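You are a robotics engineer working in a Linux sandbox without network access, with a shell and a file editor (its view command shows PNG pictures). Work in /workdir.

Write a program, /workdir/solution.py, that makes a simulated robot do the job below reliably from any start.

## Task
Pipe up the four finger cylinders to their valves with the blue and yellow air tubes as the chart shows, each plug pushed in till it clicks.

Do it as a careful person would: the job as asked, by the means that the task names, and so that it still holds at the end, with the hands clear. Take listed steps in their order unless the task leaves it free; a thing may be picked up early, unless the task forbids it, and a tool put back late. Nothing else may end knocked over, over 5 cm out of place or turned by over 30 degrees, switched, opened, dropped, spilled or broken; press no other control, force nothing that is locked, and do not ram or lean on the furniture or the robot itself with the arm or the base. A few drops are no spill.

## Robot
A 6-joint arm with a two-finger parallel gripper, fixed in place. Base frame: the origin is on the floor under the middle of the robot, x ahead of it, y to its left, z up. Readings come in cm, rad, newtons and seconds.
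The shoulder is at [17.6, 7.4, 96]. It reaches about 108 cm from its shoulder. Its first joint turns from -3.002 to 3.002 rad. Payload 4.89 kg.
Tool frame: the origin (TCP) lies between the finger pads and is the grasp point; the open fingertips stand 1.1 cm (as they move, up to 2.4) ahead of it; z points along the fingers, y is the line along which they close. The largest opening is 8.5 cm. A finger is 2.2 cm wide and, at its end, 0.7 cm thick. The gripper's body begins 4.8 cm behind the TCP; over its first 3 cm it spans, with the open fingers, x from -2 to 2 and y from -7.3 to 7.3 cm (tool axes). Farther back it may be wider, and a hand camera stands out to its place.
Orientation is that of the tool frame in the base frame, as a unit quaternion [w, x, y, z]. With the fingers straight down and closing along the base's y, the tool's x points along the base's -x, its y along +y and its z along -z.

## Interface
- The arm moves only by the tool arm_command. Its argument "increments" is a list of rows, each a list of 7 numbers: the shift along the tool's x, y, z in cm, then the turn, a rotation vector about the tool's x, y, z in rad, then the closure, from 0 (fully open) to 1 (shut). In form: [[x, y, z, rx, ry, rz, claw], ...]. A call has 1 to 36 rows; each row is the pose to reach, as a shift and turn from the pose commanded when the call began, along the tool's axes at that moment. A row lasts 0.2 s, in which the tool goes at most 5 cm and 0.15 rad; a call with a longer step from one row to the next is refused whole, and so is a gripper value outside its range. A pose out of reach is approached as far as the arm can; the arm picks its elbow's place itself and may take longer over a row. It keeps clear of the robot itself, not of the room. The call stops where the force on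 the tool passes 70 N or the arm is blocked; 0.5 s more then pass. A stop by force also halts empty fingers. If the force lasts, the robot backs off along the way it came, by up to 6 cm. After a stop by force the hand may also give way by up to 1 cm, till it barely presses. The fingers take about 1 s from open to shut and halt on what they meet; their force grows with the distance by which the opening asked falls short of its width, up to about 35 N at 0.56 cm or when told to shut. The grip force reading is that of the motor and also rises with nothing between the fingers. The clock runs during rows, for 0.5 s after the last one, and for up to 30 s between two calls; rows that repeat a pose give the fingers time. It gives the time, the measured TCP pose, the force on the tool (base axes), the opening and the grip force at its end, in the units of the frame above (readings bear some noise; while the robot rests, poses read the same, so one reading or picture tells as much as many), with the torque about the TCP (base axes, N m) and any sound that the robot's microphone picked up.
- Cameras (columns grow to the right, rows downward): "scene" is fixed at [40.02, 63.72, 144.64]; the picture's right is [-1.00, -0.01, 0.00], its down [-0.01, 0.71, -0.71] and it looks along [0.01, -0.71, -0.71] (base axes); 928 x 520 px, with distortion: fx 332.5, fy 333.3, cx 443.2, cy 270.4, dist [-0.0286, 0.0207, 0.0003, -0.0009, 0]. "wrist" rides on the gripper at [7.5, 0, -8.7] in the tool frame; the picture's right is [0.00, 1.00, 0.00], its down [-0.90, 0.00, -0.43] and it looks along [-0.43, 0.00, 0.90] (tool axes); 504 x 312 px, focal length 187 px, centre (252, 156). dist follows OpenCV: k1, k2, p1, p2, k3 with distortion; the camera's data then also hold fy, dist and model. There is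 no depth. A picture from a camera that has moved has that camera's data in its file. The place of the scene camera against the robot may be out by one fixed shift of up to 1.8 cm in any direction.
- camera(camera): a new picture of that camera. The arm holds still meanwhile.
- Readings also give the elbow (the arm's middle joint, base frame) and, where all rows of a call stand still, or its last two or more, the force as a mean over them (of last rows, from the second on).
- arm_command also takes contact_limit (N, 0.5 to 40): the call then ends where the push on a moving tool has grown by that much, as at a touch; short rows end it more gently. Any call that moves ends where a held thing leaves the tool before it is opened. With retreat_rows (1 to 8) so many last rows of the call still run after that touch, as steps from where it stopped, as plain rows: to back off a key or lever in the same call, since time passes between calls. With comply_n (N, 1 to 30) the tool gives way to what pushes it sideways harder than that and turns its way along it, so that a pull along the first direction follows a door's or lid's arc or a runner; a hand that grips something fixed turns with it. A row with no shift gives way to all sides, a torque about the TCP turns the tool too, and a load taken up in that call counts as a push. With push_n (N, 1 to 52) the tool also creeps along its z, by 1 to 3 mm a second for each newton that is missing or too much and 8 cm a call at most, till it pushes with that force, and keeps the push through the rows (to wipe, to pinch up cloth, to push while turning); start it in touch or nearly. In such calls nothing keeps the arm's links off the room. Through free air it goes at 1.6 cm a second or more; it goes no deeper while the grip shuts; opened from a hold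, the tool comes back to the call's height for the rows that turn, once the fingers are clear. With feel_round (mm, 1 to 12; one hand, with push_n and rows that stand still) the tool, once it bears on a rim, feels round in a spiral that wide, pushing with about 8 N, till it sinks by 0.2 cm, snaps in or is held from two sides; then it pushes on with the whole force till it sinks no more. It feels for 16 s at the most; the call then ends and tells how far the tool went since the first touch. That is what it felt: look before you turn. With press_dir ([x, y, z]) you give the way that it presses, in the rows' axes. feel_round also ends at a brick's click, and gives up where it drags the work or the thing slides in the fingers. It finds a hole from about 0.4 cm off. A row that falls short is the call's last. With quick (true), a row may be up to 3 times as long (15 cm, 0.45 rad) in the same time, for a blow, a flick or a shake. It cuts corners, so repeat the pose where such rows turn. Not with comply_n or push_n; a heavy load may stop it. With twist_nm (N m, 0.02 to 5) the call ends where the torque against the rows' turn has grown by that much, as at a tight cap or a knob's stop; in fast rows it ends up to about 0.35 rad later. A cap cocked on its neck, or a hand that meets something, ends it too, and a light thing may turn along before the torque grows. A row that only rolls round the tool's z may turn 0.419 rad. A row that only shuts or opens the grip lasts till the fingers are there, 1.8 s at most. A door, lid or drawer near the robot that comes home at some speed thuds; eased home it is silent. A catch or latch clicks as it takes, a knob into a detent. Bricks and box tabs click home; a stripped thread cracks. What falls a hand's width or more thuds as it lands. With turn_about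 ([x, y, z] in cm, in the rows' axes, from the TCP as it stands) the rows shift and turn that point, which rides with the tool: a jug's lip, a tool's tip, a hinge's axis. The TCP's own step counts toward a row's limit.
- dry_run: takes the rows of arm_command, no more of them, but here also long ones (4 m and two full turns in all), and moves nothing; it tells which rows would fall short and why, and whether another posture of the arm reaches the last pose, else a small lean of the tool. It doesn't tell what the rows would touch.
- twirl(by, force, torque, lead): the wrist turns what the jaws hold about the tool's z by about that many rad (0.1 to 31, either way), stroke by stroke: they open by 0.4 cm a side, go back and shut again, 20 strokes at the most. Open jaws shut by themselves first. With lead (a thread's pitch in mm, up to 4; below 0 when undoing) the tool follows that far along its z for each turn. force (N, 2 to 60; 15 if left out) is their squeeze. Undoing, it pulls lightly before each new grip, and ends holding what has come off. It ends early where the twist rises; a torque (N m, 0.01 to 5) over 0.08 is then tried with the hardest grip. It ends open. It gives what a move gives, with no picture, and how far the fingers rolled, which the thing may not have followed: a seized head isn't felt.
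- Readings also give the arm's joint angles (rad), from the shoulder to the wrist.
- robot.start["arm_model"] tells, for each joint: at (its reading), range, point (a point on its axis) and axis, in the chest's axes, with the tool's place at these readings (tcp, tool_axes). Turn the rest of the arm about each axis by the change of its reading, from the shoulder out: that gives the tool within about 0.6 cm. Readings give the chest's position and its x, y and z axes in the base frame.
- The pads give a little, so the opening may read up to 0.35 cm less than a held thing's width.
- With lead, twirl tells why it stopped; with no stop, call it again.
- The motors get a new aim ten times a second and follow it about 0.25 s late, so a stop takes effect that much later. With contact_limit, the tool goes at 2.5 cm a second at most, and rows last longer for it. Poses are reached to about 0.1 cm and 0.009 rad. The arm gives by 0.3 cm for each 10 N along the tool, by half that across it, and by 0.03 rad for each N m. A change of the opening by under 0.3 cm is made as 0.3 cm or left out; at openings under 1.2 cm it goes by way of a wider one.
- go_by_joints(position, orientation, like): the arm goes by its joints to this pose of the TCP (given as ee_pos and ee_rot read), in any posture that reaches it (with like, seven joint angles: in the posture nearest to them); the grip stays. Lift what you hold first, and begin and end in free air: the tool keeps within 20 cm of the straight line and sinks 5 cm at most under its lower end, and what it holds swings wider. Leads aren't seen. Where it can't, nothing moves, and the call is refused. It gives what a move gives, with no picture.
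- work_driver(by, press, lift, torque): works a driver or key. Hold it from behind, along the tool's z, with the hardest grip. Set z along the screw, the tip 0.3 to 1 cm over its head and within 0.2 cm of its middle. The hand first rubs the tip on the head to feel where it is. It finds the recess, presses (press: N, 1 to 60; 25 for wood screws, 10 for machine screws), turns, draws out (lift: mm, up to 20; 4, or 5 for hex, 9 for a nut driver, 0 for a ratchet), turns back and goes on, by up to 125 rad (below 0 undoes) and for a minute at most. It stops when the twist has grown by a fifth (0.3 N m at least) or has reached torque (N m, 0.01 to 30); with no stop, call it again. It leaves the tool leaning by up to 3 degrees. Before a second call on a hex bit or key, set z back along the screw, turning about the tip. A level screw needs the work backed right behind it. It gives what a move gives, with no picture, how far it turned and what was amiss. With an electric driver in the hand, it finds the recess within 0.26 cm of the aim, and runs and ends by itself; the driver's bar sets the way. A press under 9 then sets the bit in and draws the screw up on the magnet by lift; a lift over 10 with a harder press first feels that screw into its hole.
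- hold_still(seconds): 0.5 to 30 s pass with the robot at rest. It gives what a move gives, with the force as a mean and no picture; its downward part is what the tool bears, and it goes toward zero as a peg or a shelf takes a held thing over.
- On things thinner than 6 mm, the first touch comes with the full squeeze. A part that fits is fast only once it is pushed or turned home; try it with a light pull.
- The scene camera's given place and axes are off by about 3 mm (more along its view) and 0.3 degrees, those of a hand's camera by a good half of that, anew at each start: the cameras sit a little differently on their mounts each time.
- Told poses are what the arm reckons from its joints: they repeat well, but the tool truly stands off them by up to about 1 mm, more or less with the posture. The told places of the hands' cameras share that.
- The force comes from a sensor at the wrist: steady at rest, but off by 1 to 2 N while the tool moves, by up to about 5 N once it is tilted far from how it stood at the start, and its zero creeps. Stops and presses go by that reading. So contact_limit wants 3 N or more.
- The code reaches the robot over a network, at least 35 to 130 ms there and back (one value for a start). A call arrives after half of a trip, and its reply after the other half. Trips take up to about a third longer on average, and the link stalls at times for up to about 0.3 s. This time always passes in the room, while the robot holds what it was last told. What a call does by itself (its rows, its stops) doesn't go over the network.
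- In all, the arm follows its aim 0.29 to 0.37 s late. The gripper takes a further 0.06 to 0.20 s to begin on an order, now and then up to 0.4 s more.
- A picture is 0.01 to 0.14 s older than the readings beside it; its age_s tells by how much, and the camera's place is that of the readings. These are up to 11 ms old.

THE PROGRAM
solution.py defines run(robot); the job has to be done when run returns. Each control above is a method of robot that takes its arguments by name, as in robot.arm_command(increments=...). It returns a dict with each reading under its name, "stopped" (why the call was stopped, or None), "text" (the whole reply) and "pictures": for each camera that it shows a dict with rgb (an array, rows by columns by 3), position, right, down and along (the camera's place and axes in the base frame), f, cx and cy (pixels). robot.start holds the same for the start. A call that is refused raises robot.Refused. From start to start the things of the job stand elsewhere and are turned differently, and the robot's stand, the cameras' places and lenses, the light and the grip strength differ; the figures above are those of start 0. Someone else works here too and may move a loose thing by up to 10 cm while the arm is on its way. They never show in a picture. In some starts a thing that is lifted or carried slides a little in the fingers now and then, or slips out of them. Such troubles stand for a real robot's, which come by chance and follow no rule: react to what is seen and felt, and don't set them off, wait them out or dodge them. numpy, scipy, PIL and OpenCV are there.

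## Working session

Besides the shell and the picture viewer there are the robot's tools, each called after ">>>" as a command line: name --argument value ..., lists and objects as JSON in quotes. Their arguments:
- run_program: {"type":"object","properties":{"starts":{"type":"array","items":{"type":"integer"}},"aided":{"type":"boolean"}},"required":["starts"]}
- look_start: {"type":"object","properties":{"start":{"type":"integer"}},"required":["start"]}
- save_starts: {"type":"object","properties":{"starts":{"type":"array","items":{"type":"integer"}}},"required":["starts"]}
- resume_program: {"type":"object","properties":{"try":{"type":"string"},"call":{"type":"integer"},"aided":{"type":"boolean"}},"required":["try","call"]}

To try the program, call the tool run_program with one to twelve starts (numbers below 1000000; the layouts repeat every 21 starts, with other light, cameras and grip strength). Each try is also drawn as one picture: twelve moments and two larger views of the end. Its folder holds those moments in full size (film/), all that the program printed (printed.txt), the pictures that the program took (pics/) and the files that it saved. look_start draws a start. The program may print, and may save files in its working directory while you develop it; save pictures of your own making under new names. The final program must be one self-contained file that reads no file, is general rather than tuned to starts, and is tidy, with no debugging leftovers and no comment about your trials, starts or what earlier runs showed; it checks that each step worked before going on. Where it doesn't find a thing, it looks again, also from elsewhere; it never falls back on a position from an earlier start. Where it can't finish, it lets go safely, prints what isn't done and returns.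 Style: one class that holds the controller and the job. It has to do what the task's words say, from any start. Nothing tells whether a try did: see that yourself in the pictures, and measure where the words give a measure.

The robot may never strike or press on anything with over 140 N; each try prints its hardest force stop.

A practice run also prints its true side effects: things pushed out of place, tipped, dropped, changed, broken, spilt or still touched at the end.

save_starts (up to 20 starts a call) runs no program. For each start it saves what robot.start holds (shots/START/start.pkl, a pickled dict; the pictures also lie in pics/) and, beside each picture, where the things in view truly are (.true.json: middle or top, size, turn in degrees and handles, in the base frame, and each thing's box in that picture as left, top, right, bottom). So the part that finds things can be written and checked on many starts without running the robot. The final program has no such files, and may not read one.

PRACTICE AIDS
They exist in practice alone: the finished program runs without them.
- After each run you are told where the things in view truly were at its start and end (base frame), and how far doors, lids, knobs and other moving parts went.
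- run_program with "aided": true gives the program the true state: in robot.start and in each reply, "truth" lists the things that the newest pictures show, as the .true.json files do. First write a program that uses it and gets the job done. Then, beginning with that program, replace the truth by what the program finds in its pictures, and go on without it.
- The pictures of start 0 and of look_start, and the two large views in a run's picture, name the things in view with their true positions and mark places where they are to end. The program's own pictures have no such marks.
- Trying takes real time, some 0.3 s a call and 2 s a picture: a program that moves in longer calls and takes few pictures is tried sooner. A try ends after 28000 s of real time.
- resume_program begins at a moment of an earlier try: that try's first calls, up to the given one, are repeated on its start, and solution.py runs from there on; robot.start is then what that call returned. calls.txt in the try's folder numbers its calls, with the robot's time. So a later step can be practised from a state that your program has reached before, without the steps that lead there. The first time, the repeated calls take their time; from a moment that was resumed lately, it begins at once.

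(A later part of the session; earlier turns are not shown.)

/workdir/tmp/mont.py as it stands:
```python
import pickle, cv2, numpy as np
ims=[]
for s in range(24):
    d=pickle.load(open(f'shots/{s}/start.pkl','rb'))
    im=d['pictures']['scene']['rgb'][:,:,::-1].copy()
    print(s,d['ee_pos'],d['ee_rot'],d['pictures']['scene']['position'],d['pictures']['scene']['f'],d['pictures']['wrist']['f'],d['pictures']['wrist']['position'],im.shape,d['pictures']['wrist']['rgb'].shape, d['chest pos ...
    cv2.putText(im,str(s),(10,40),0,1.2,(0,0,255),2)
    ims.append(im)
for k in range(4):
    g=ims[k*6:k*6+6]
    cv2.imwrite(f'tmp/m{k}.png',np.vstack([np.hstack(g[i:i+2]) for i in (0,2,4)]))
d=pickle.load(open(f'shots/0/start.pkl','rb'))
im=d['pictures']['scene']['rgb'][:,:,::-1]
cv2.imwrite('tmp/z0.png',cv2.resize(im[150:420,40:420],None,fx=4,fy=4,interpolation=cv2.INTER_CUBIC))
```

>>> run_program --starts '[11,2,0,7]' --aided true

```text
start 11: the program ran to its end; ended at 1856 s after 860 calls; force stops 0; side effects: none; picture: runs/011_start11/film.png
truly, at the start (base frame, cm): blue air tube middle [46.2, 33.6, 74.3]; blue tube plug middle [43.5, 22.8, 74.7], turned -3.0 degrees; blue tube plug middle [47.7, 22.6, 74.7], turned -3.0 degrees; blue air tube middle [64.8, 32.7, 74.3]; blue tube plug middle [62.0, 22.0, 74.7], turned -4.0 degrees; blue tube plug middle [66.2, 21.7, 74.7], turned -4.0 degrees; blue air tube middle [54.3, -33.0, 74.3]; blue tube plug middle [53.4, -22.0, 74.7], turned -6.0 degrees; blue tube plug middle [57.5, -22.4, 74.7], turned -6.0 degrees; blue air tube middle [73.6, -33.6, 74.3]; blue tube plug middle [69.3, -23.4, 74.7], turned 12.0 degrees; blue tube plug middle [73.4, -22.5, 74.7], turned 12.0 degrees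; yellow air tube middle [53.2, 35.0, 74.3]; yellow tube plug middle [52.3, 24.0, 74.7], turned 6.0 degrees; yellow tube plug middle [56.5, 24.4, 74.7], turned 6.0 degrees; yellow air tube middle [79.7, 35.0, 74.3]
truly, at the end (base frame, cm): blue air tube middle [59.7, 10.7, 86.4]; blue tube plug middle [62.7, 4.2, 81.9], turned 1.0 degrees; blue tube plug middle [50.3, 9.6, 82.2], turned -119.0 degrees; blue air tube middle [59.5, 10.0, 85.3]; blue tube plug middle [50.3, 3.1, 82.3], turned 47.0 degrees; blue tube plug middle [62.7, 12.6, 81.9], turned 91.0 degrees; blue air tube middle [56.5, -2.8, 86.6]; blue tube plug middle [50.2, -9.6, 82.2], turned 75.0 degrees; blue tube plug middle [62.7, -4.2, 81.8], turned 15.0 degrees; blue air tube middle [57.9, -4.9, 87.7]; blue tube plug middle [62.7, -12.6, 81.8], turned 104.0 degrees; blue tube plug middle [50.3, -3.2, 82.2], turned -16.0 degrees; yellow air tube middle [62.2, 5.3, 85.5]; yellow tube plug middle [54.3, 9.6, 82.2], turned 104.0 degrees; yellow tube plug middle [69.9, 4.2, 81.8], turned 105.0 degrees; yellow air tube middle [62.6, 11.4, 83.0]
filled 16 setbacks 4

start 2: the program ran to its end; ended at 1599 s after 695 calls; force stops 0; side effects: none; picture: runs/011_start2/film.png
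truly, at the start (base frame, cm): blue air tube middle [52.1, 29.3, 74.3]; blue tube plug middle [49.9, 18.5, 74.7], turned 0.0 degrees; blue tube plug middle [54.1, 18.4, 74.7], turned 0.0 degrees; blue air tube middle [68.7, 29.0, 74.3]; blue tube plug middle [67.1, 18.0, 74.7], turned 3.0 degrees; blue tube plug middle [71.3, 18.2, 74.7], turned 3.0 degrees; blue air tube middle [60.6, -42.3, 74.3]; blue tube plug middle [58.7, -31.4, 74.7], turned -1.0 degrees; blue tube plug middle [62.9, -31.5, 74.7], turned -1.0 degrees; blue air tube middle [75.7, -44.1, 74.4]; blue tube plug middle [77.8, -34.0, 74.7], turned -118.0 degrees; blue tube plug middle [81.4, -33.9, 74.7], turned -18.0 degrees; yellow air tube middle [62.3, 33.0, 74.3]; yellow tube plug middle [55.6, 24.3, 74.7], turned -27.0 degrees; yellow tube plug middle [59.3, 22.4, 74.7], turned -27.0 degrees; yellow air tube middle [86.4, 31.7, 74.3]
truly, at the end (base frame, cm): blue air tube middle [60.7, -2.4, 87.0]; blue tube plug middle [67.7, -0.8, 81.8], turned 15.0 degrees; blue tube plug middle [55.3, 4.6, 82.2], turned 105.0 degrees; blue air tube middle [63.9, -0.5, 88.5]; blue tube plug middle [67.7, 7.6, 81.8], turned 90.0 degrees; blue tube plug middle [55.3, -1.8, 82.2], turned -140.0 degrees; blue air tube middle [63.5, -11.5, 90.4]; blue tube plug middle [55.3, -14.6, 82.2], turned 74.0 degrees; blue tube plug middle [67.7, -9.2, 81.8], turned 14.0 degrees; blue air tube middle [61.4, -13.2, 86.4]; blue tube plug middle [55.3, -8.3, 82.2], turned -14.0 degrees; blue tube plug middle [67.7, -17.6, 81.8], turned -1.0 degrees; yellow air tube middle [66.6, -2.1, 88.4]; yellow tube plug middle [74.9, -0.8, 81.8], turned 14.0 degrees; yellow tube plug middle [59.3, 4.6, 82.2], turned 101.0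 degrees; yellow air tube middle [68.7, -1.0, 87.8]
filled 16 setbacks 0

start 0: the program ran to its end; ended at 2296 s after 1001 calls; force stops 0; side effects: fa blue2 tube a on the floor; fa blue2 tube b on the floor; picture: runs/011_start0/film.png
truly, at the start (base frame, cm): blue air tube middle [63.2, 22.2, 74.3]; blue tube plug middle [62.9, 11.1, 74.7], turned 10.0 degrees; blue tube plug middle [67.1, 11.8, 74.7], turned 10.0 degrees; blue air tube middle [83.4, 20.9, 74.6]; blue tube plug middle [82.6, 9.2, 74.7], turned -3.0 degrees; blue tube plug middle [88.4, 11.5, 74.7], turned 17.0 degrees; blue air tube middle [79.7, -51.6, 74.3]; blue tube plug middle [73.5, -42.5, 74.7], turned 23.0 degrees; blue tube plug middle [77.3, -40.8, 74.7], turned 23.0 degrees; blue air tube middle [99.9, -42.3, 74.3]; blue tube plug middle [102.6, -31.6, 74.7], turned -25.0 degrees; blue tube plug middle [106.4, -33.4, 74.7], turned -25.0 degrees; yellow air tube middle [80.0, 18.7, 75.6]; yellow tube plug middle [73.8, 10.0, 74.7], turned 148.0 degrees; yellow tube plug middle [76.6, 8.4, 74.7], turned 165.0 degrees; yellow air tube middle [88.8, 24.2, 74.3]
truly, at the end (base frame, cm): blue air tube middle [76.5, -4.0, 83.3]; blue tube plug middle [82.7, -2.4, 81.8], turned 86.0 degrees; blue tube plug middle [70.3, -11.8, 82.2], turned -30.0 degrees; blue air tube middle [77.5, -5.9, 81.7]; blue tube plug middle [70.3, -5.4, 82.2], turned 106.0 degrees; blue tube plug middle [82.7, -10.8, 81.8], turned 94.0 degrees; blue air tube middle [99.9, -42.3, 74.3]; blue tube plug middle [102.6, -31.6, 74.7], turned -25.0 degrees; blue tube plug middle [106.4, -33.4, 74.7], turned -25.0 degrees; yellow air tube middle [61.8, -36.9, 71.6]; yellow tube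 plug middle [60.5, -37.4, 56.8], turned -113.0 degrees; yellow tube plug middle [67.2, -28.2, 75.8], turned 128.0 degrees; yellow air tube middle [85.7, -24.2, 83.0]; yellow tube plug middle [74.3, -24.6, 82.2], turned -105.0 degrees; yellow tube plug middle [89.9, -19.2, 81.8], turned 120.0 degrees; yellow air tube middle [83.6, -11.4, 84.0]
filled 12 setbacks 10

start 7: the program ran to its end; ended at 2562 s after 1044 calls; force stops 2, the hardest at 95 N; side effects: none; picture: runs/011_start7/film.png
truly, at the start (base frame, cm): blue air tube middle [63.7, 23.8, 74.3]; blue tube plug middle [64.8, 12.9, 74.7], turned 17.0 degrees; blue tube plug middle [68.8, 14.1, 74.7], turned 17.0 degrees; blue air tube middle [84.7, 22.5, 74.3]; blue tube plug middle [82.2, 11.7, 74.7], turned -2.0 degrees; blue tube plug middle [86.4, 11.5, 74.7], turned -2.0 degrees; blue air tube middle [75.0, -43.3, 74.3]; blue tube plug middle [73.3, -32.4, 74.7], turned -3.0 degrees; blue tube plug middle [77.5, -32.6, 74.7], turned -3.0 degrees; blue air tube middle [93.0, -44.6, 74.3]; blue tube plug middle [93.3, -33.5, 74.7], turned -12.0 degrees; blue tube plug middle [97.4, -34.4, 74.7], turned -12.0 degrees; yellow air tube middle [78.7, 24.9, 74.3]; yellow tube plug middle [74.4, 14.7, 74.7], turned -12.0 degrees; yellow tube plug middle [78.5, 13.8, 74.7], turned -12.0 degrees; yellow air tube middle [94.8, 27.2, 74.3]
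truly, at the end (base frame, cm): blue air tube middle [78.4, 0.4, 86.3]; blue tube plug middle [70.3, -0.4, 82.2], turned 104.0 degrees; blue tube plug middle [82.7, -5.8, 81.8], turned 161.0 degrees; blue air tube middle [77.0, 1.6, 85.9]; blue tube plug middle [82.7, 2.6, 81.9], turned 90.0 degrees; blue tube plug middle [70.3, -6.8, 82.2], turned -121.0 degrees; blue air tube middle [75.2, -20.6, 86.1]; blue tube plug middle [70.3, -19.6, 82.3], turned -62.0 degrees; blue tube plug middle [82.7, -14.2, 81.8], turned -31.0 degrees; blue air tube middle [78.6, -14.7, 86.5]; blue tube plug middle [82.7, -22.6, 81.8], turned 60.0 degrees; blue tube plug middle [70.3, -13.2, 82.2], turned -75.0 degrees; yellow air tube middle [78.3, -1.9, 87.2]; yellow tube plug middle [89.9, -5.8, 82.1], turned 30.0 degrees; yellow tube plug middle [74.3, -0.5, 82.2], turned -1.0 degrees; yellow air tube middle [80.1, 0.4, 85.8]
filled 16 setbacks 2
```

```bash
cd /workdir; for s in 11 2 7 0; do echo == $s; grep -E "SETBACK|END|!|fetch|pinch|laid|lay_down|check_ports" runs/011_start$s/log.txt | grep -v "snap" | cut -c1-260; done
```

```text
== 11
92 176s   ! pop None F [-0.4  2.9  2.5] [ 8.5 22.7 21.1]
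138 282s check_ports 3 2 [('1', 'blue')] 0.19n3d0.90 0.85n3d0.18 0.85n3d0.05 0.21n6d0.72 0.21n9d0.76
227 457s fetch y[16.4 17.5  1.7]y-112p31
241 482s lay_down
243 500s laid x[-8.1 27.   0.9]y-100p-0
315 657s   ! None stopped in row 19: the force on the tool changed by as much  F [ 0.  -7.2  1.5] [ 0.6 20.  15.9]
349 738s   ! None stopped in row 7: the force on the tool changed by as much a F [-0.2  0.3  2.2] [ 1.4 20.6  4. ]
351 745s SETBACK [('A', 'blue'), ('2', 'blue')] the fingers met something beside the plug
384 812s   ! None stopped in row 6: the force on the tool changed by as much a F [0.1 0.5 1.6] [ 1.8 21.5  4.4]
386 819s SETBACK [('A', 'blue'), ('2', 'blue')] the fingers met something beside the plug
634 1361s fetch y[  4.8 -23.    0.7]y-135p0
645 1384s lay_down
647 1396s laid x[ -8.  -27.    0.9]y-140p-0
745 1602s   ! None stopped in row 7: the force on the tool changed by as much a F [ 0.6 -0.2  3.4] [ 10.7 -17.7   4.7]
747 1608s SETBACK [('D', 'blue'), ('3', 'blue')] the fingers met something beside the plug
769 1650s   ! None stopped in row 6: the force on the tool changed by as much a F [ 0.4 -0.3  4.1] [ 10.7 -17.8   4.9]
771 1656s SETBACK [('D', 'blue'), ('3', 'blue')] the fingers met something beside the plug
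825 1778s check_ports 15 15 [] 0.56n3d0.27 0.79n3d0.08 0.73n3d0.20 0.81n3d0.25 0.66n3d0.17 0.68n3d0.58 0.64n3d0.07 0.73n3d0.22 0.74n3d0.35 0.74n3d0.69 0.74n3d0.27 0.56n3d0.19 0.67n3d0.05 0.76n3d0.27 0.73n3d0.19 0.63n6d0.32 0.73n6d0.22
860 1856s END filled 16 setbacks 4 real 1921s cpu 247s
== 2
624 1411s check_ports 16 15 [('D', 'yellow')] 0.84n3d0.11 0.46n3d0.20 0.79n3d0.15 0.55n3d1.07 0.72n3d0.23 0.68n3d0.45 0.75n3d0.08 0.76n3d0.12 0.70n3d0.11 0.61n3d0.12 0.60n3d0.18 0.62n3d0.15 0.58n3d0.48 0.75n3d0.15 0.63n3d0.18 0.77n3d0.10 0.54n6d0.07 0.58n6d0.2
670 1549s   ! None stopped in row 3: the force on the tool changed by as much a F [0.8 0.9 5.9] [  9.  -11.8  10.6]
671 1556s   ! pop None F [-0.3  0.2 -0.8] [  8.6 -12.8  14.7]
695 1599s check_ports 16 16 [] 0.73n3d0.20 0.71n3d0.24 0.50n3d0.42 0.80n3d0.17 0.78n3d0.10 0.73n3d0.12 0.81n3d0.15 0.70n3d0.12 0.83n3d0.19 0.65n3d0.16 0.84n3d0.05 0.61n3d0.22 0.84n3d0.10 0.55n3d0.25 0.47n3d0.19 0.65n3d0.32 0.65n6d0.05 0.60n6d0.05
695 1599s END filled 16 setbacks 0 real 1685s cpu 262s
== 7
165 358s fetch y[10.7 26.3  0.7]y-110p-0 y[ 7.  28.   0.7]y-108p-0
165 358s pinch [ 8.  31.3  2.8] cost 0.07 lying False z [-0.04 -0.12 -0.99]
171 376s pinched 0.31 [ 8.03 31.3   4.19]
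171 376s lay_down
173 391s laid x[-12.   27.    0.8]y60p0
370 854s   ! None stopped in row 3: the force on the tool changed by as much a F [-1.5  4.7 -3.5] [ 4.5 -3.3 24.4]
371 856s   ! pop stopped in row 3: the force on the tool passed its limit at  F [ 0.1  2.8 -0.3] [  4.6 -10.3  19.9]
402 929s   ! pop stopped in row 4: the force on the tool passed its limit at  F [-1.3  1.   1.4] [ 3.2  7.  22.7]
418 952s check_ports 10 8 [('1', 'yellow'), ('C', 'yellow')] 0.80n2d0.31 0.72n3d0.19 0.36n3d2.15 0.64n3d0.50 0.83n3d0.07 0.79n3d0.07 0.84n3d0.08 0.63n3d0.18 0.79n3d0.25 0.57n3d0.87 0.21n6d1.47 0.67n6d0.34 0.38n6d1.25 0.22n9d1.58 0.32n8d0.93
430 976s fetch y[ 3.  -3.6  5.8]y82p4
430 976s pinch [ 2.4 -7.4  7.8] cost 0.08 lying False z [ 0.03  0.19 -0.98]
437 1005s pinched 0.29 [ 2.41 -7.44  9.26]
437 1005s lay_down
439 1024s laid x[-16.  -27.    0.7]y-100p0
448 1041s check_ports 8 8 [] 0.81n3d0.13 0.56n3d0.08 0.76n3d0.12 0.80n3d0.09 0.61n3d0.14 0.77n3d0.25 0.80n3d0.26 0.83n3d0.03
554 1294s   ! pop None F [ 0.8 -1.3  0.1] [ -3.4 -11.1  22. ]
607 1416s check_ports 12 11 [('4', 'blue')] 0.80n3d0.07 0.81n3d0.14 0.70n3d0.15 0.79n3d0.28 0.70n3d0.18 0.62n3d0.28 0.82n3d0.19 0.71n3d0.38 0.78n3d0.07 0.42n2d0.75 0.70n3d0.04 0.67n3d0.31 0.32n6d0.99 0.24n9d0.89
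619 1441s fetch y[  5.4 -21.6   0.7]y-133p-0
619 1441s pinch [  9.7 -17.6   3.2] cost 0.65 lying False z [ 0.67  0.55 -0.49]
626 1464s pinched 0.24 [  9.7  -17.54   4.72]
626 1464s lay_down
628 1483s laid x[ -8.  -27.    0.6]y40p-0
681 1597s fetch b[ 11.3 -23.5   0.7]y74p-0 b[ 15.4 -24.4   0.7]y72p-0
681 1597s pinch [  8.6 -41.4   3. ] cost 0.51 lying True z [ 0.36 -0.23 -0.91]
684 1619s   ! None stopped in row 13: the force on the tool changed by as much  F [-0.2 -1.6  1.5] [  8.7 -41.3   2.6]
687 1624s pinched 0.29 [  8.65 -41.33   4.07]
687 1624s lay_down
689 1640s laid x[-12.  -31.    0.4]y-20p-0
737 1755s   ! None stopped in row 19: the force on the tool changed by as much  F [4.7 2.6 1.2] [ -3.6 -19.7  13.4]
796 1898s check_ports 14 14 [] 0.57n3d0.43 0.52n3d0.10 0.80n3d0.09 0.74n3d0.12 0.77n3d0.21 0.79n3d0.11 0.65n3d0.34 0.68n3d0.47 0.79n3d0.12 0.69n3d0.16 0.73n3d0.32 0.80n3d0.11 0.81n3d0.21 0.77n3d0.23 0.71n6d0.31
808 1916s fetch y[-4.3 -5.9  1.7]y-93p-22
808 1916s pinch [-2.3  0.1  6.5] cost 2.95 lying False z [-0.44 -0.   -0.9 ]
814 1946s pinched 0.0 [-2.29 -0.    6.51]
816 1952s SETBACK [('1', 'yellow'), ('B', 'yellow')] the fingers did not close on the tube
835 2008s fetch y[-4.3 -6.   1.8]y-100p-9
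835 2008s pinch [-1.8 -0.2  5.6] cost 7.04 lying False z [-0.5   0.09 -0.86]
841 2056s pinched 0.17 [-1.77 -0.16  7.01]
841 2056s lay_down
844 2080s laid x[-4.  23.   0.8]y100p0
872 2145s   ! None stopped in row 5: the force on the tool changed by as much a F [ 7.2  3.  -1.2] [-6.6 12.1 14.8]
872 2145s lay_down
875 2159s laid x[-4.1 23.   1. ]y-100p-0
877 2165s SETBACK [('1', 'yellow'), ('B', 'yellow')] the arm stopped on its way: stopped in row 5: the force on the tool changed by as much as was asked; the commanded pose now lies on the row's line, as far along as the tool got
890 2181s fetch y[-4.1 18.4  0.7]y-163p-0
890 2181s pinch [ 1.2 22.   5.5] cost 0.18 lying False z [ 0.02  0.01 -1.  ]
896 2205s pinched 0.29 [ 1.24 22.03  6.88]
896 2205s lay_down
898 2214s laid x[-4.  23.   0.7]y-160p-0
917 2257s fetch y[-9.  18.6  0.7]y178p-0
917 2257s pinch [-3.7 21.3  5.3] cost 0.34 lying False z [-0.32 -0.34 -0.88]
923 2273s pinched 0.17 [-3.77 21.32  6.7 ]
923 2273s lay_down
925 2277s laid x[-3.9 22.9  1.1]y-140p-0
940 2301s fetch y[-5.7 18.7  0.7]y180p-0
940 2301s pinch [-1.  21.2  4.4] cost 0.26 lying False z [-0.39  0.03 -0.92]
946 2326s pinched 0.31 [-0.98 21.27  5.84]
946 2326s lay_down
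948 2334s laid x[-3.8 22.8  2.3]y-180p-0
997 2444s fetch b[ -7.  -20.7   0.7]y-29p0
997 2444s pinch [-13.1 -17.4   4. ] cost 0.15 lying False z [ 0.14 -0.08 -0.99]
1003 2467s pinched 0.29 [-13.07 -17.46   5.49]
1003 2467s lay_down
1005 2476s laid x[-12.  -23.    0.7]y140p-0
1044 2562s END filled 16 setbacks 2 real 2697s cpu 358s
== 0
61 105s fetch b[10.4 22.7  0.7]y-7p0
61 105s pinch [-0.2 22.5  3.5] cost 0.26 lying False z [-0.23 -0.14 -0.96]
67 120s pinched 0.33 [-0.17 22.58  5.03]
67 120s lay_down
69 132s laid x[-12.   31.    0.9]y-140p0
118 225s fetch y[  2.6 -23.2   0.7]y92p-0 y[  6.8 -22.9   0.7]y92p-0
118 225s pinch [  2.7 -26.7   3. ] cost 0.07 lying False z [-0.    0.16 -0.99]
124 244s pinched 0.33 [  2.74 -26.81   4.42]
124 244s lay_down
126 270s   ! None stopped in row 4: the force on the tool changed by as much a F [ 0.8 -0.1 -0.6] [-20.4  21.8  15. ]
126 270s lay_down
128 279s laid x[-7.9 22.9  0.9]y-60p0
130 286s SETBACK [('1', 'yellow'), ('B', 'yellow')] the arm stopped on its way: stopped in row 4: the force on the tool changed by as much as was asked; the commanded pose now lies on the row's line, as far along as the tool got
244 524s SETBACK [('A', 'yellow'), ('2', 'yellow')] no plug for it is in sight
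279 602s SETBACK [('A', 'yellow'), ('2', 'yellow')] no plug for it is in sight
313 673s SETBACK [('A', 'yellow'), ('2', 'yellow')] no plug for it is in sight
356 782s   ! None stopped in row 6: the force on the tool changed by as much a F [ 0.5 -0.1 -0.5] [-12.9  22.6   3. ]
403 905s lay_down
405 922s laid x[-12.   35.1   1. ]y140p-0
424 957s SETBACK [('A', 'yellow'), ('2', 'yellow')] the plug is no longer where it was seen
475 1057s fetch y[-20.9  13.4   0.7]y179p-0
488 1086s lay_down
492 1106s laid x[-8.  23.   0.9]y160p-0
604 1347s   ! thud None F [ 0.2 -0.7 -1.5] [-2.8  0.  22.7]
621 1374s fetch y[-8.9 -6.4  3.7]y173p5 y[-18.4   2.9   0.7]y78p-0
621 1374s pinch [-19.7 -13.3   2.7] cost 0.34 lying True z [ 0.01 -0.   -1.  ]
624 1390s   ! None stopped in row 12: the force on the tool changed by as much  F [ 0.9 -0.6  0. ] [-19.6 -13.3   2.4]
627 1394s pinched 0.33 [-19.66 -13.24   3.89]
627 1394s lay_down
629 1407s laid x[-11.9 -23.    0.4]y-100p-0
644 1429s fetch y[-18.1  -9.6   0.7]y104p-0 y[-14.1 -11.3   1.5]y74p1
644 1429s pinch [-13.6 -21.    3. ] cost 0.38 lying False z [-0.22  0.43 -0.88]
650 1451s pinched 0.29 [-13.63 -20.93   4.46]
650 1451s lay_down
652 1455s laid x[-12.  -23.    0.7]y-60p-0
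667 1480s fetch y[-18.7 -12.7   0.7]y118p-0 y[-14.1 -12.9   1.7]y-100p0
667 1480s pinch [-15.8 -18.    3.8] cost 0.20 lying False z [-0.22  0.38 -0.9 ]
673 1501s pinched 0.29 [-15.83 -18.03   5.28]
673 1501s lay_down
675 1512s laid x[-16.1 -27.    0.7]y-80p-0
703 1567s SETBACK [('4', 'yellow'), ('C', 'yellow')] the fingers did not close on the plug's barrel
739 1645s SETBACK [('4', 'yellow'), ('C', 'yellow')] no plug for it is in sight
933 2140s   ! pop None F [ 2.3 -0.7 -1.2] [ -5.6 -10.3  22. ]
948 2169s   ! pop, thud, thud None F [ 2.6 -1.  -0.7] [-27.8 -32.9  23.2]
967 2201s SETBACK [('D', 'yellow'), ('3', 'yellow')] no plug for it is in sight
1001 2296s SETBACK [('D', 'yellow'), ('3', 'yellow')] no plug for it is in sight
1001 2296s END filled 12 setbacks 10 real 2489s cpu 498s
```

View /workdir/runs/011_start2/film.png

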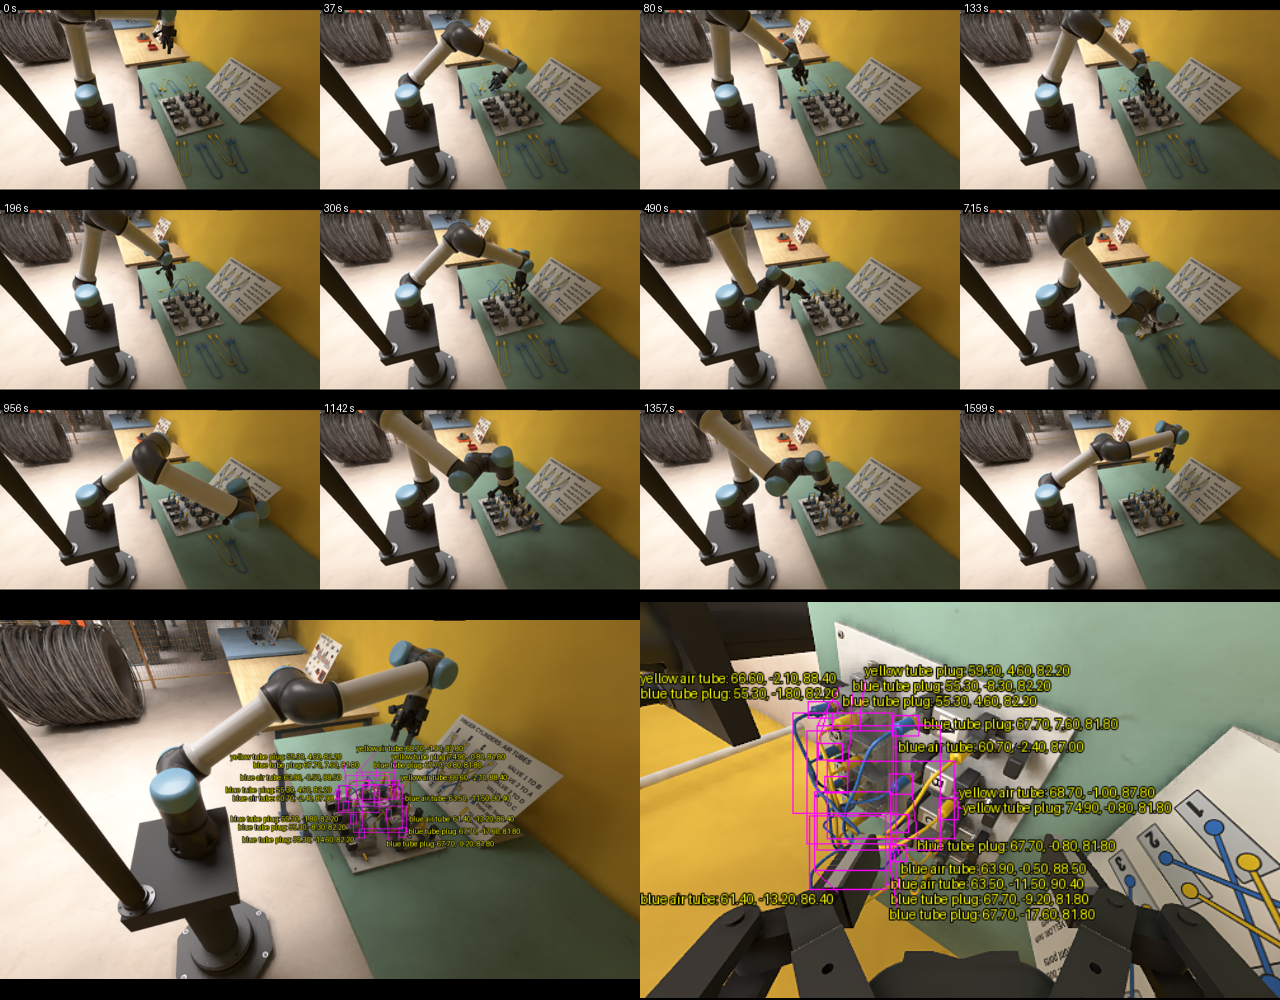

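```bash
cd /workdir; sed -n 1,32p runs/011_start11/log.txt | cut -c1-330; head -3 runs/011_start11/calls.txt | cut -c1-300; sed -n 80,96p runs/011_start11/calls.txt | cut -c1-200
```

```text
4 5s chart BADC 0.42 [27.35 18.05  0.1 ]
12 18s calib 58 0.12 [61.93 -0.03 74.04] [-0.08  0.1   0.09  0.12  0.03 -0.12]
12 18s SEARCH [('1', 'blue'), ('B', 'blue')] filled 0
24 31s stock 6 3s 0:b[ 4.3 21.9  0.7]y-93p-0f0.84>1m56 1:b[ 0.1 22.1  0.7]y-93p-0f0.87>0m56 2:y[13.6 24.9  0.7]y-101p0f0.89>7m54 3:b[-18.4  22.9   0.7]y-96p-0f0.87>4m54 4:b[-14.3  22.8   0.7]y-96p-0f0.86>3m54 5:y[-5.4 24.6  0.7]y-84p-0f0.89>6m57 6:y[-9.6 24.1  0.7]y-84p0f0.89>5m57 7:y[17.7 24.2  0.7]y-101p-0f0.85>2m54
28 41s refit b[-14.3  22.6   0.7]y-93p-0 0.89 0.87 n2 err[-0.05 -0.01 -0.  ] tilt 90/90
28 41s pick b[-14.3  22.6   0.7]y-93p-0 slant 40 cost 0.91 z [-0.03 -0.77 -0.64] held [-0.21  0.    2.83]
30 46s refit b[-14.3  22.6   0.7]y-93p-0 0.89 0.88 n3 err[-0.04 -0.01  0.02] tilt 90/90
34 51s hold 1.4 None err[ 0.06 -0.01 -0.  ] tilt 90/90 | fit 0.93 [ 0.2   0.07 -0.23] -9 err[-0.01  0.04  0.3 ] tilt 81/90
38 65s hold 1.4 None err[ 0.05 -0.07 -0.04] tilt 0/1 | fit 0.87 [ 0.13 -0.03  0.12] -3 err[ 0.02 -0.06 -0.22] tilt 4/1
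41 77s enter ('1', 'blue') yaw 285 True 0.73 f:0.73 [-0.02 -0.24]
43 80s   ! snap None F [-0.6 -3.  11.9] [-12.   11.4  10.1]
43 80s push True 0:1.17
46 87s SEARCH [('1', 'blue'), ('B', 'blue')] filled 1
59 102s stock 6 3s 1b>4m31 1:b[ 0.1 22.1  0.7]y-92p-0f0.80>3m54 2:y[13.6 24.9  0.7]y-101p-0f0.89>8m56 3:b[ 4.3 21.8  0.7]y-92p-0f0.84>1m54 4:b[-16.8  20.7   0.7]y146p-0f0.86>1bm31 5:y[-9.6 24.1  0.7]y-84p-0f0.89>6m55 6:y[-5.4 24.5  0.7]y-83p-0f0.89>5m55 7:y[ -4.2 -21.1   1.3]y72p56f0.72>-m0 8:y[17.6 23.9  0.7]y-101p0f0.90>2m56 9
63 112s refit b[-16.9  20.7   0.6]y147p-5 0.90 0.90 n2 err[-0.05  0.13 -0.05] tilt 85/87
63 112s pick b[-16.9  20.7   0.7]y147p-5 slant 52 cost 0.45 z [-0.46  0.31 -0.84] held [0.25 0.   2.78]
65 116s refit b[-16.9  20.8   0.6]y147p-5 0.90 0.90 n3 err[-0.05  0.14 -0.06] tilt 85/87
69 121s hold 1.4 None err[-0.15  0.04  0.05] tilt 85/88 | fit 0.91 [ 0.15  0.05 -0.29] -10 err[-0.09  0.06  0.37] tilt 75/88
72 137s hold 1.4 None err[ 0.08 -0.02 -0.13] tilt 0/3 | fit 0.88 [-0.03  0.03  0.22] 1 err[ 0.1  -0.21 -0.24] tilt 1/3
75 150s enter ('B', 'blue') yaw 270 True 0.95 f:0.95 [ 0.03 -0.09]
77 153s   ! snap None F [-1.4 -2.1 12.8] [0.8 6.3 9.4]
77 153s push True 0:1.38
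80 160s SEARCH [('1', 'yellow'), ('B', 'yellow')] filled 2
92 176s   ! pop None F [-0.4  2.9  2.5] [ 8.5 22.7 21.1]
93 176s stock 6 3s 2:b[ 0.1 22.   0.7]y-92p-0f0.86>10m29 3:y[13.5 24.7  0.7]y-100p-0f0.89>6m56 4:y[  7.  -22.4   0.9]y130p39f0.79>-m0 5:y[-9.6 24.   0.7]y-84p-0f0.88>8m53 6:y[17.7 24.1  0.7]y-99p-0f0.89>3m56 7:b[  7.3 -23.3   0.7]y103p0f0.94>9m19 8:y[-5.5 24.4  0.7]y-84p0f0.80>5m53 9:b[ 11.5 -22.5   0.7]y102p-0f0.93>7m19 10:b[ 4
97 185s refit y[-9.6 24.   0.6]y-84p-0 0.84 0.84 n2 err[ 0.04 -0.02 -0.05] tilt 90/90
97 185s pick y[-9.6 24.   0.7]y-84p-0 slant 40 cost 0.90 z [ 0.09 -0.76 -0.64] held [-0.21  0.    2.83]
99 190s refit y[-9.6 24.   0.6]y-84p0 0.84 0.85 n3 err[ 0.03 -0.   -0.04] tilt 90/90
103 195s hold 1.4 None err[0.06 0.   0.  ] tilt 90/90 | fit 0.84 [0.   0.01 0.06] 3 err[ 0.05 -0.05 -0.04] tilt 87/90
107 210s hold 1.4 None err[ 0.09 -0.09  0.02] tilt 0/1 | fit 0.86 [ 0.07 -0.04  0.39] -9 err[ 0.11 -0.29 -0.32] tilt 9/1
112 223s enter ('1', 'yellow') yaw 285 True 0.66 f:0.66 [-0.01  0.02]
116 230s   ! snap None F [-2.6 -2.9 20.6] [-8.1 11.5 10.1]
1 2.4 s arm_command
2 2.5 s camera
3 5.2 s arm_command
80 160.1 s arm_command
81 161.3 s arm_command
82 164.7 s arm_command
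83 164.8 s camera
84 167.2 s arm_command
85 167.3 s camera
86 169.4 s arm_command
87 169.5 s camera
88 171.2 s arm_command
89 171.3 s camera
90 173.1 s arm_command
91 173.2 s camera
92 176.1 s arm_command
93 176.2 s camera
94 182.2 s arm_command
95 182.3 s camera
96 185.0 s arm_command
```

```bash
cd /workdir; awk '$1>=335 && $1<=420' runs/011_start7/log.txt | cut -c1-330;  sed -n 360,374p runs/011_start7/calls.txt | cut -c1-200;  sed -n 396,404p runs/011_start7/calls.txt | cut -c1-200; awk '$1>=535 && $1<=560' runs/011_start7/log.txt | cut -c1-330; sed -n 548,556p runs/011_start7/calls.txt | cut -c1-200
```

```text
337 776s stock 6 7s 8:y[ -2.4 -28.7   0.7]y85p-0f0.81>9m46 9:y[  1.8 -29.    0.7]y84p-0f0.71>8m46 10:b[ 11.4 -23.6   0.7]y71p-0f0.86>11m53 11:b[ 15.4 -24.4   0.7]y71p-0f0.88>10m53 12:b[ -8.6 -22.4   0.7]y87p-0f0.87>13m55 13:b[ -4.4 -22.5   0.7]y86p-0f0.87>12m55 14:y[-19.6 -24.5   0.7]y91p-0f0.82>15m51 15:y[-15.4 -24.4   0.7]y91p
341 791s refit y[-15.5 -24.4   0.7]y90p-0 0.82 0.85 n2 
341 791s pick y[-15.5 -24.4   0.7]y90p-0 slant 40 cost 0.90 z [ 0.    0.77 -0.64] held [-0.21  0.    2.83]
343 796s refit y[-15.5 -24.4   0.7]y91p-0 0.83 0.87 n3 
348 802s hold 1.39 None  | fit 0.83 [ 0.26  0.02 -0.42] -7 
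352 817s hold 1.39 None  | fit 0.83 [0.01 0.   0.1 ] -2 
357 831s enter ('4', 'yellow') yaw 75 True 0.72 f:0.72 [-0.08  0.07]
359 834s   ! snap None F [-1.5 -1.2 14.9] [ -8.1 -11.6  10.1]
359 834s push True 0:1.22
362 841s SEARCH [('4', 'yellow'), ('C', 'yellow')] filled 9
370 854s   ! None stopped in row 3: the force on the tool changed by as much a F [-1.5  4.7 -3.5] [ 4.5 -3.3 24.4]
371 856s   ! pop stopped in row 3: the force on the tool passed its limit at  F [ 0.1  2.8 -0.3] [  4.6 -10.3  19.9]
377 864s stock 6 6s 4y>10m42 9:b[ 11.3 -23.5   0.7]y76p-0f0.87>14m56 10:y[-13.5 -20.6   0.7]y-154p-0f0.86>4ym42 11:y[ -2.3 -28.8   0.7]y86p-0f0.80>12m40 12:y[  1.9 -29.1   0.7]y85p-0f0.80>11m40 13:b[ -4.4 -22.5   0.7]y87p-0f0.87>15m55 14:b[ 15.5 -24.4   0.7]y75p-0f0.87>9m56 15:b[ -8.5 -22.4   0.7]y87p-0f0.85>13m55
381 877s refit y[-13.5 -20.5   0.7]y-153p-5 0.79 0.85 n2 
381 877s pick y[-13.5 -20.5   0.7]y-153p-5 slant 52 cost 0.61 z [-0.48 -0.25 -0.84] held [0.25 0.   2.78]
383 880s refit y[-13.5 -20.5   0.8]y-153p-5 0.79 0.80 n3 
387 886s hold 1.49 None  | fit 0.87 [ 0.24  0.   -0.24] -7 
390 902s hold 1.39 None  | fit 0.79 [ 0.06 -0.    0.32] -1 
393 914s enter ('C', 'yellow') yaw 75 True 0.66 f:0.66 [-0.06  0.16]
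395 916s   ! snap None F [ 0.6  0.9 11.8] [ 7.4 -6.1  9.7]
395 916s push True 0:1.18
402 929s   ! pop stopped in row 4: the force on the tool passed its limit at  F [-1.3  1.   1.4] [ 3.2  7.  22.7]
418 952s check_ports 10 8 [('1', 'yellow'), ('C', 'yellow')] 0.80n2d0.31 0.72n3d0.19 0.36n3d2.15 0.64n3d0.50 0.83n3d0.07 0.79n3d0.07 0.84n3d0.08 0.63n3d0.18 0.79n3d0.25 0.57n3d0.87 0.21n6d1.47 0.67n6d0.34 0.38n6d1.25 0.22n9d1.58 0.32n8d0.93
418 952s SEARCH [('4', 'yellow'), ('C', 'yellow')] filled 8
360 835.5 s arm_command
361 836.9 s arm_command
362 841.2 s arm_command
363 842.4 s arm_command
364 844.4 s arm_command
365 844.5 s camera
366 847.4 s arm_command
367 847.5 s camera
368 850.3 s arm_command
369 850.4 s camera
370 854.0 s arm_command
371 855.5 s arm_command
372 857.2 s arm_command
373 857.3 s camera
374 860.0 s arm_command
396 917.6 s arm_command
397 919.2 s arm_command
398 923.6 s arm_command
399 924.7 s arm_command
400 927.1 s arm_command
401 927.2 s camera
402 929.0 s arm_command
403 930.5 s arm_command
404 930.6 s camera
535 1249s refit b[ -3.3 -18.3   1.2]y-95p-39 0.90 0.90 n2 err[-0.1  -0.08 -0.05] tilt 51/53
535 1249s pick b[ -3.3 -18.3   1.4]y-95p-39 slant 46 cost 1.50 z [ 0.   -0.09 -1.  ] held [0.36 0.   2.48]
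537 1254s refit b[ -3.3 -18.3   1.2]y-95p-39 0.89 0.89 n3 err[-0.1  -0.08 -0.06] tilt 51/53
541 1259s hold 1.44 None err[0.04 0.02 0.12] tilt 51/53 | fit 0.66 [-0.09 -0.05  0.06] 3 err[0.1  0.1  0.06] tilt 54/53
544 1271s hold 1.39 None err[ 0.03 -0.07  0.08] tilt 0/3 | fit 0.75 [-0.3   0.04  0.34] 6 err[0.22 0.34 0.07] tilt 6/3
548 1282s enter ('C', 'blue') yaw 60 True 0.67 f:0.67 [ 0.07 -0.  ]
550 1285s   ! snap None F [-2.   0.  11.4] [-0.  -5.6  9.8]
550 1285s push True 0:1.16
553 1293s SEARCH [('D', 'yellow'), ('3', 'yellow')] filled 11
554 1294s   ! pop None F [ 0.8 -1.3  0.1] [ -3.4 -11.1  22. ]
548 1282.0 s arm_command
549 1283.2 s arm_command
550 1285.0 s arm_command
551 1286.1 s arm_command
552 1288.1 s arm_command
553 1292.7 s arm_command
554 1293.9 s arm_command
555 1296.4 s arm_command
556 1296.5 s camera
```

```bash
cd /workdir; cat dev/mont.py; python3 - <<'E'
import cv2,numpy as np
fs=[('11',72-1),('11',83),('11',91),('7',365),('7',369),('7',373),('7',390),('7',401),('7',404),('7',544),('7',556),('7',558)]
import os
ims=[]
for s,n in fs:
    for k in (0,1,-1):
        f=f'runs/011_start{s}/v_{n+k:04d}.png'
        if os.path.exists(f): break
    im=cv2.imread(f); cv2.putText(im,f'{s}:{n+k}',(3,16),0,.6,(0,0,255),2); ims.append(im)
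cv2.imwrite('tmp/a.png',np.vstack([np.hstack(ims[i:i+3]) for i in range(0,12,3)]))
E
```

```text
import sys,cv2,numpy as np,pickle
out=sys.argv[1]; sc=float(sys.argv[2]); cols=int(sys.argv[3])
ims=[]
for f in sys.argv[4:]:
    im=pickle.load(open(f,'rb'))['rgb'][:,:,::-1].copy() if f.endswith('pkl') else cv2.imread(f)
    im=cv2.resize(im,None,fx=sc,fy=sc,interpolation=cv2.INTER_CUBIC if sc>1 else cv2.INTER_AREA)
    cv2.putText(im,f.split('/')[-1][:-4],(5,18),0,0.6,(0,0,255),2)
    ims.append(im)
h=max(i.shape[0] for i in ims); w=max(i.shape[1] for i in ims)
ims=[cv2.copyMakeBorder(i,0,h-i.shape[0],0,w-i.shape[1],cv2.BORDER_CONSTANT) for i in ims]
while len(ims)%cols: ims.append(ims[0]*0)
cv2.imwrite(out,np.vstack([np.hstack(ims[i:i+cols]) for i in range(0,len(ims),cols)]))
```

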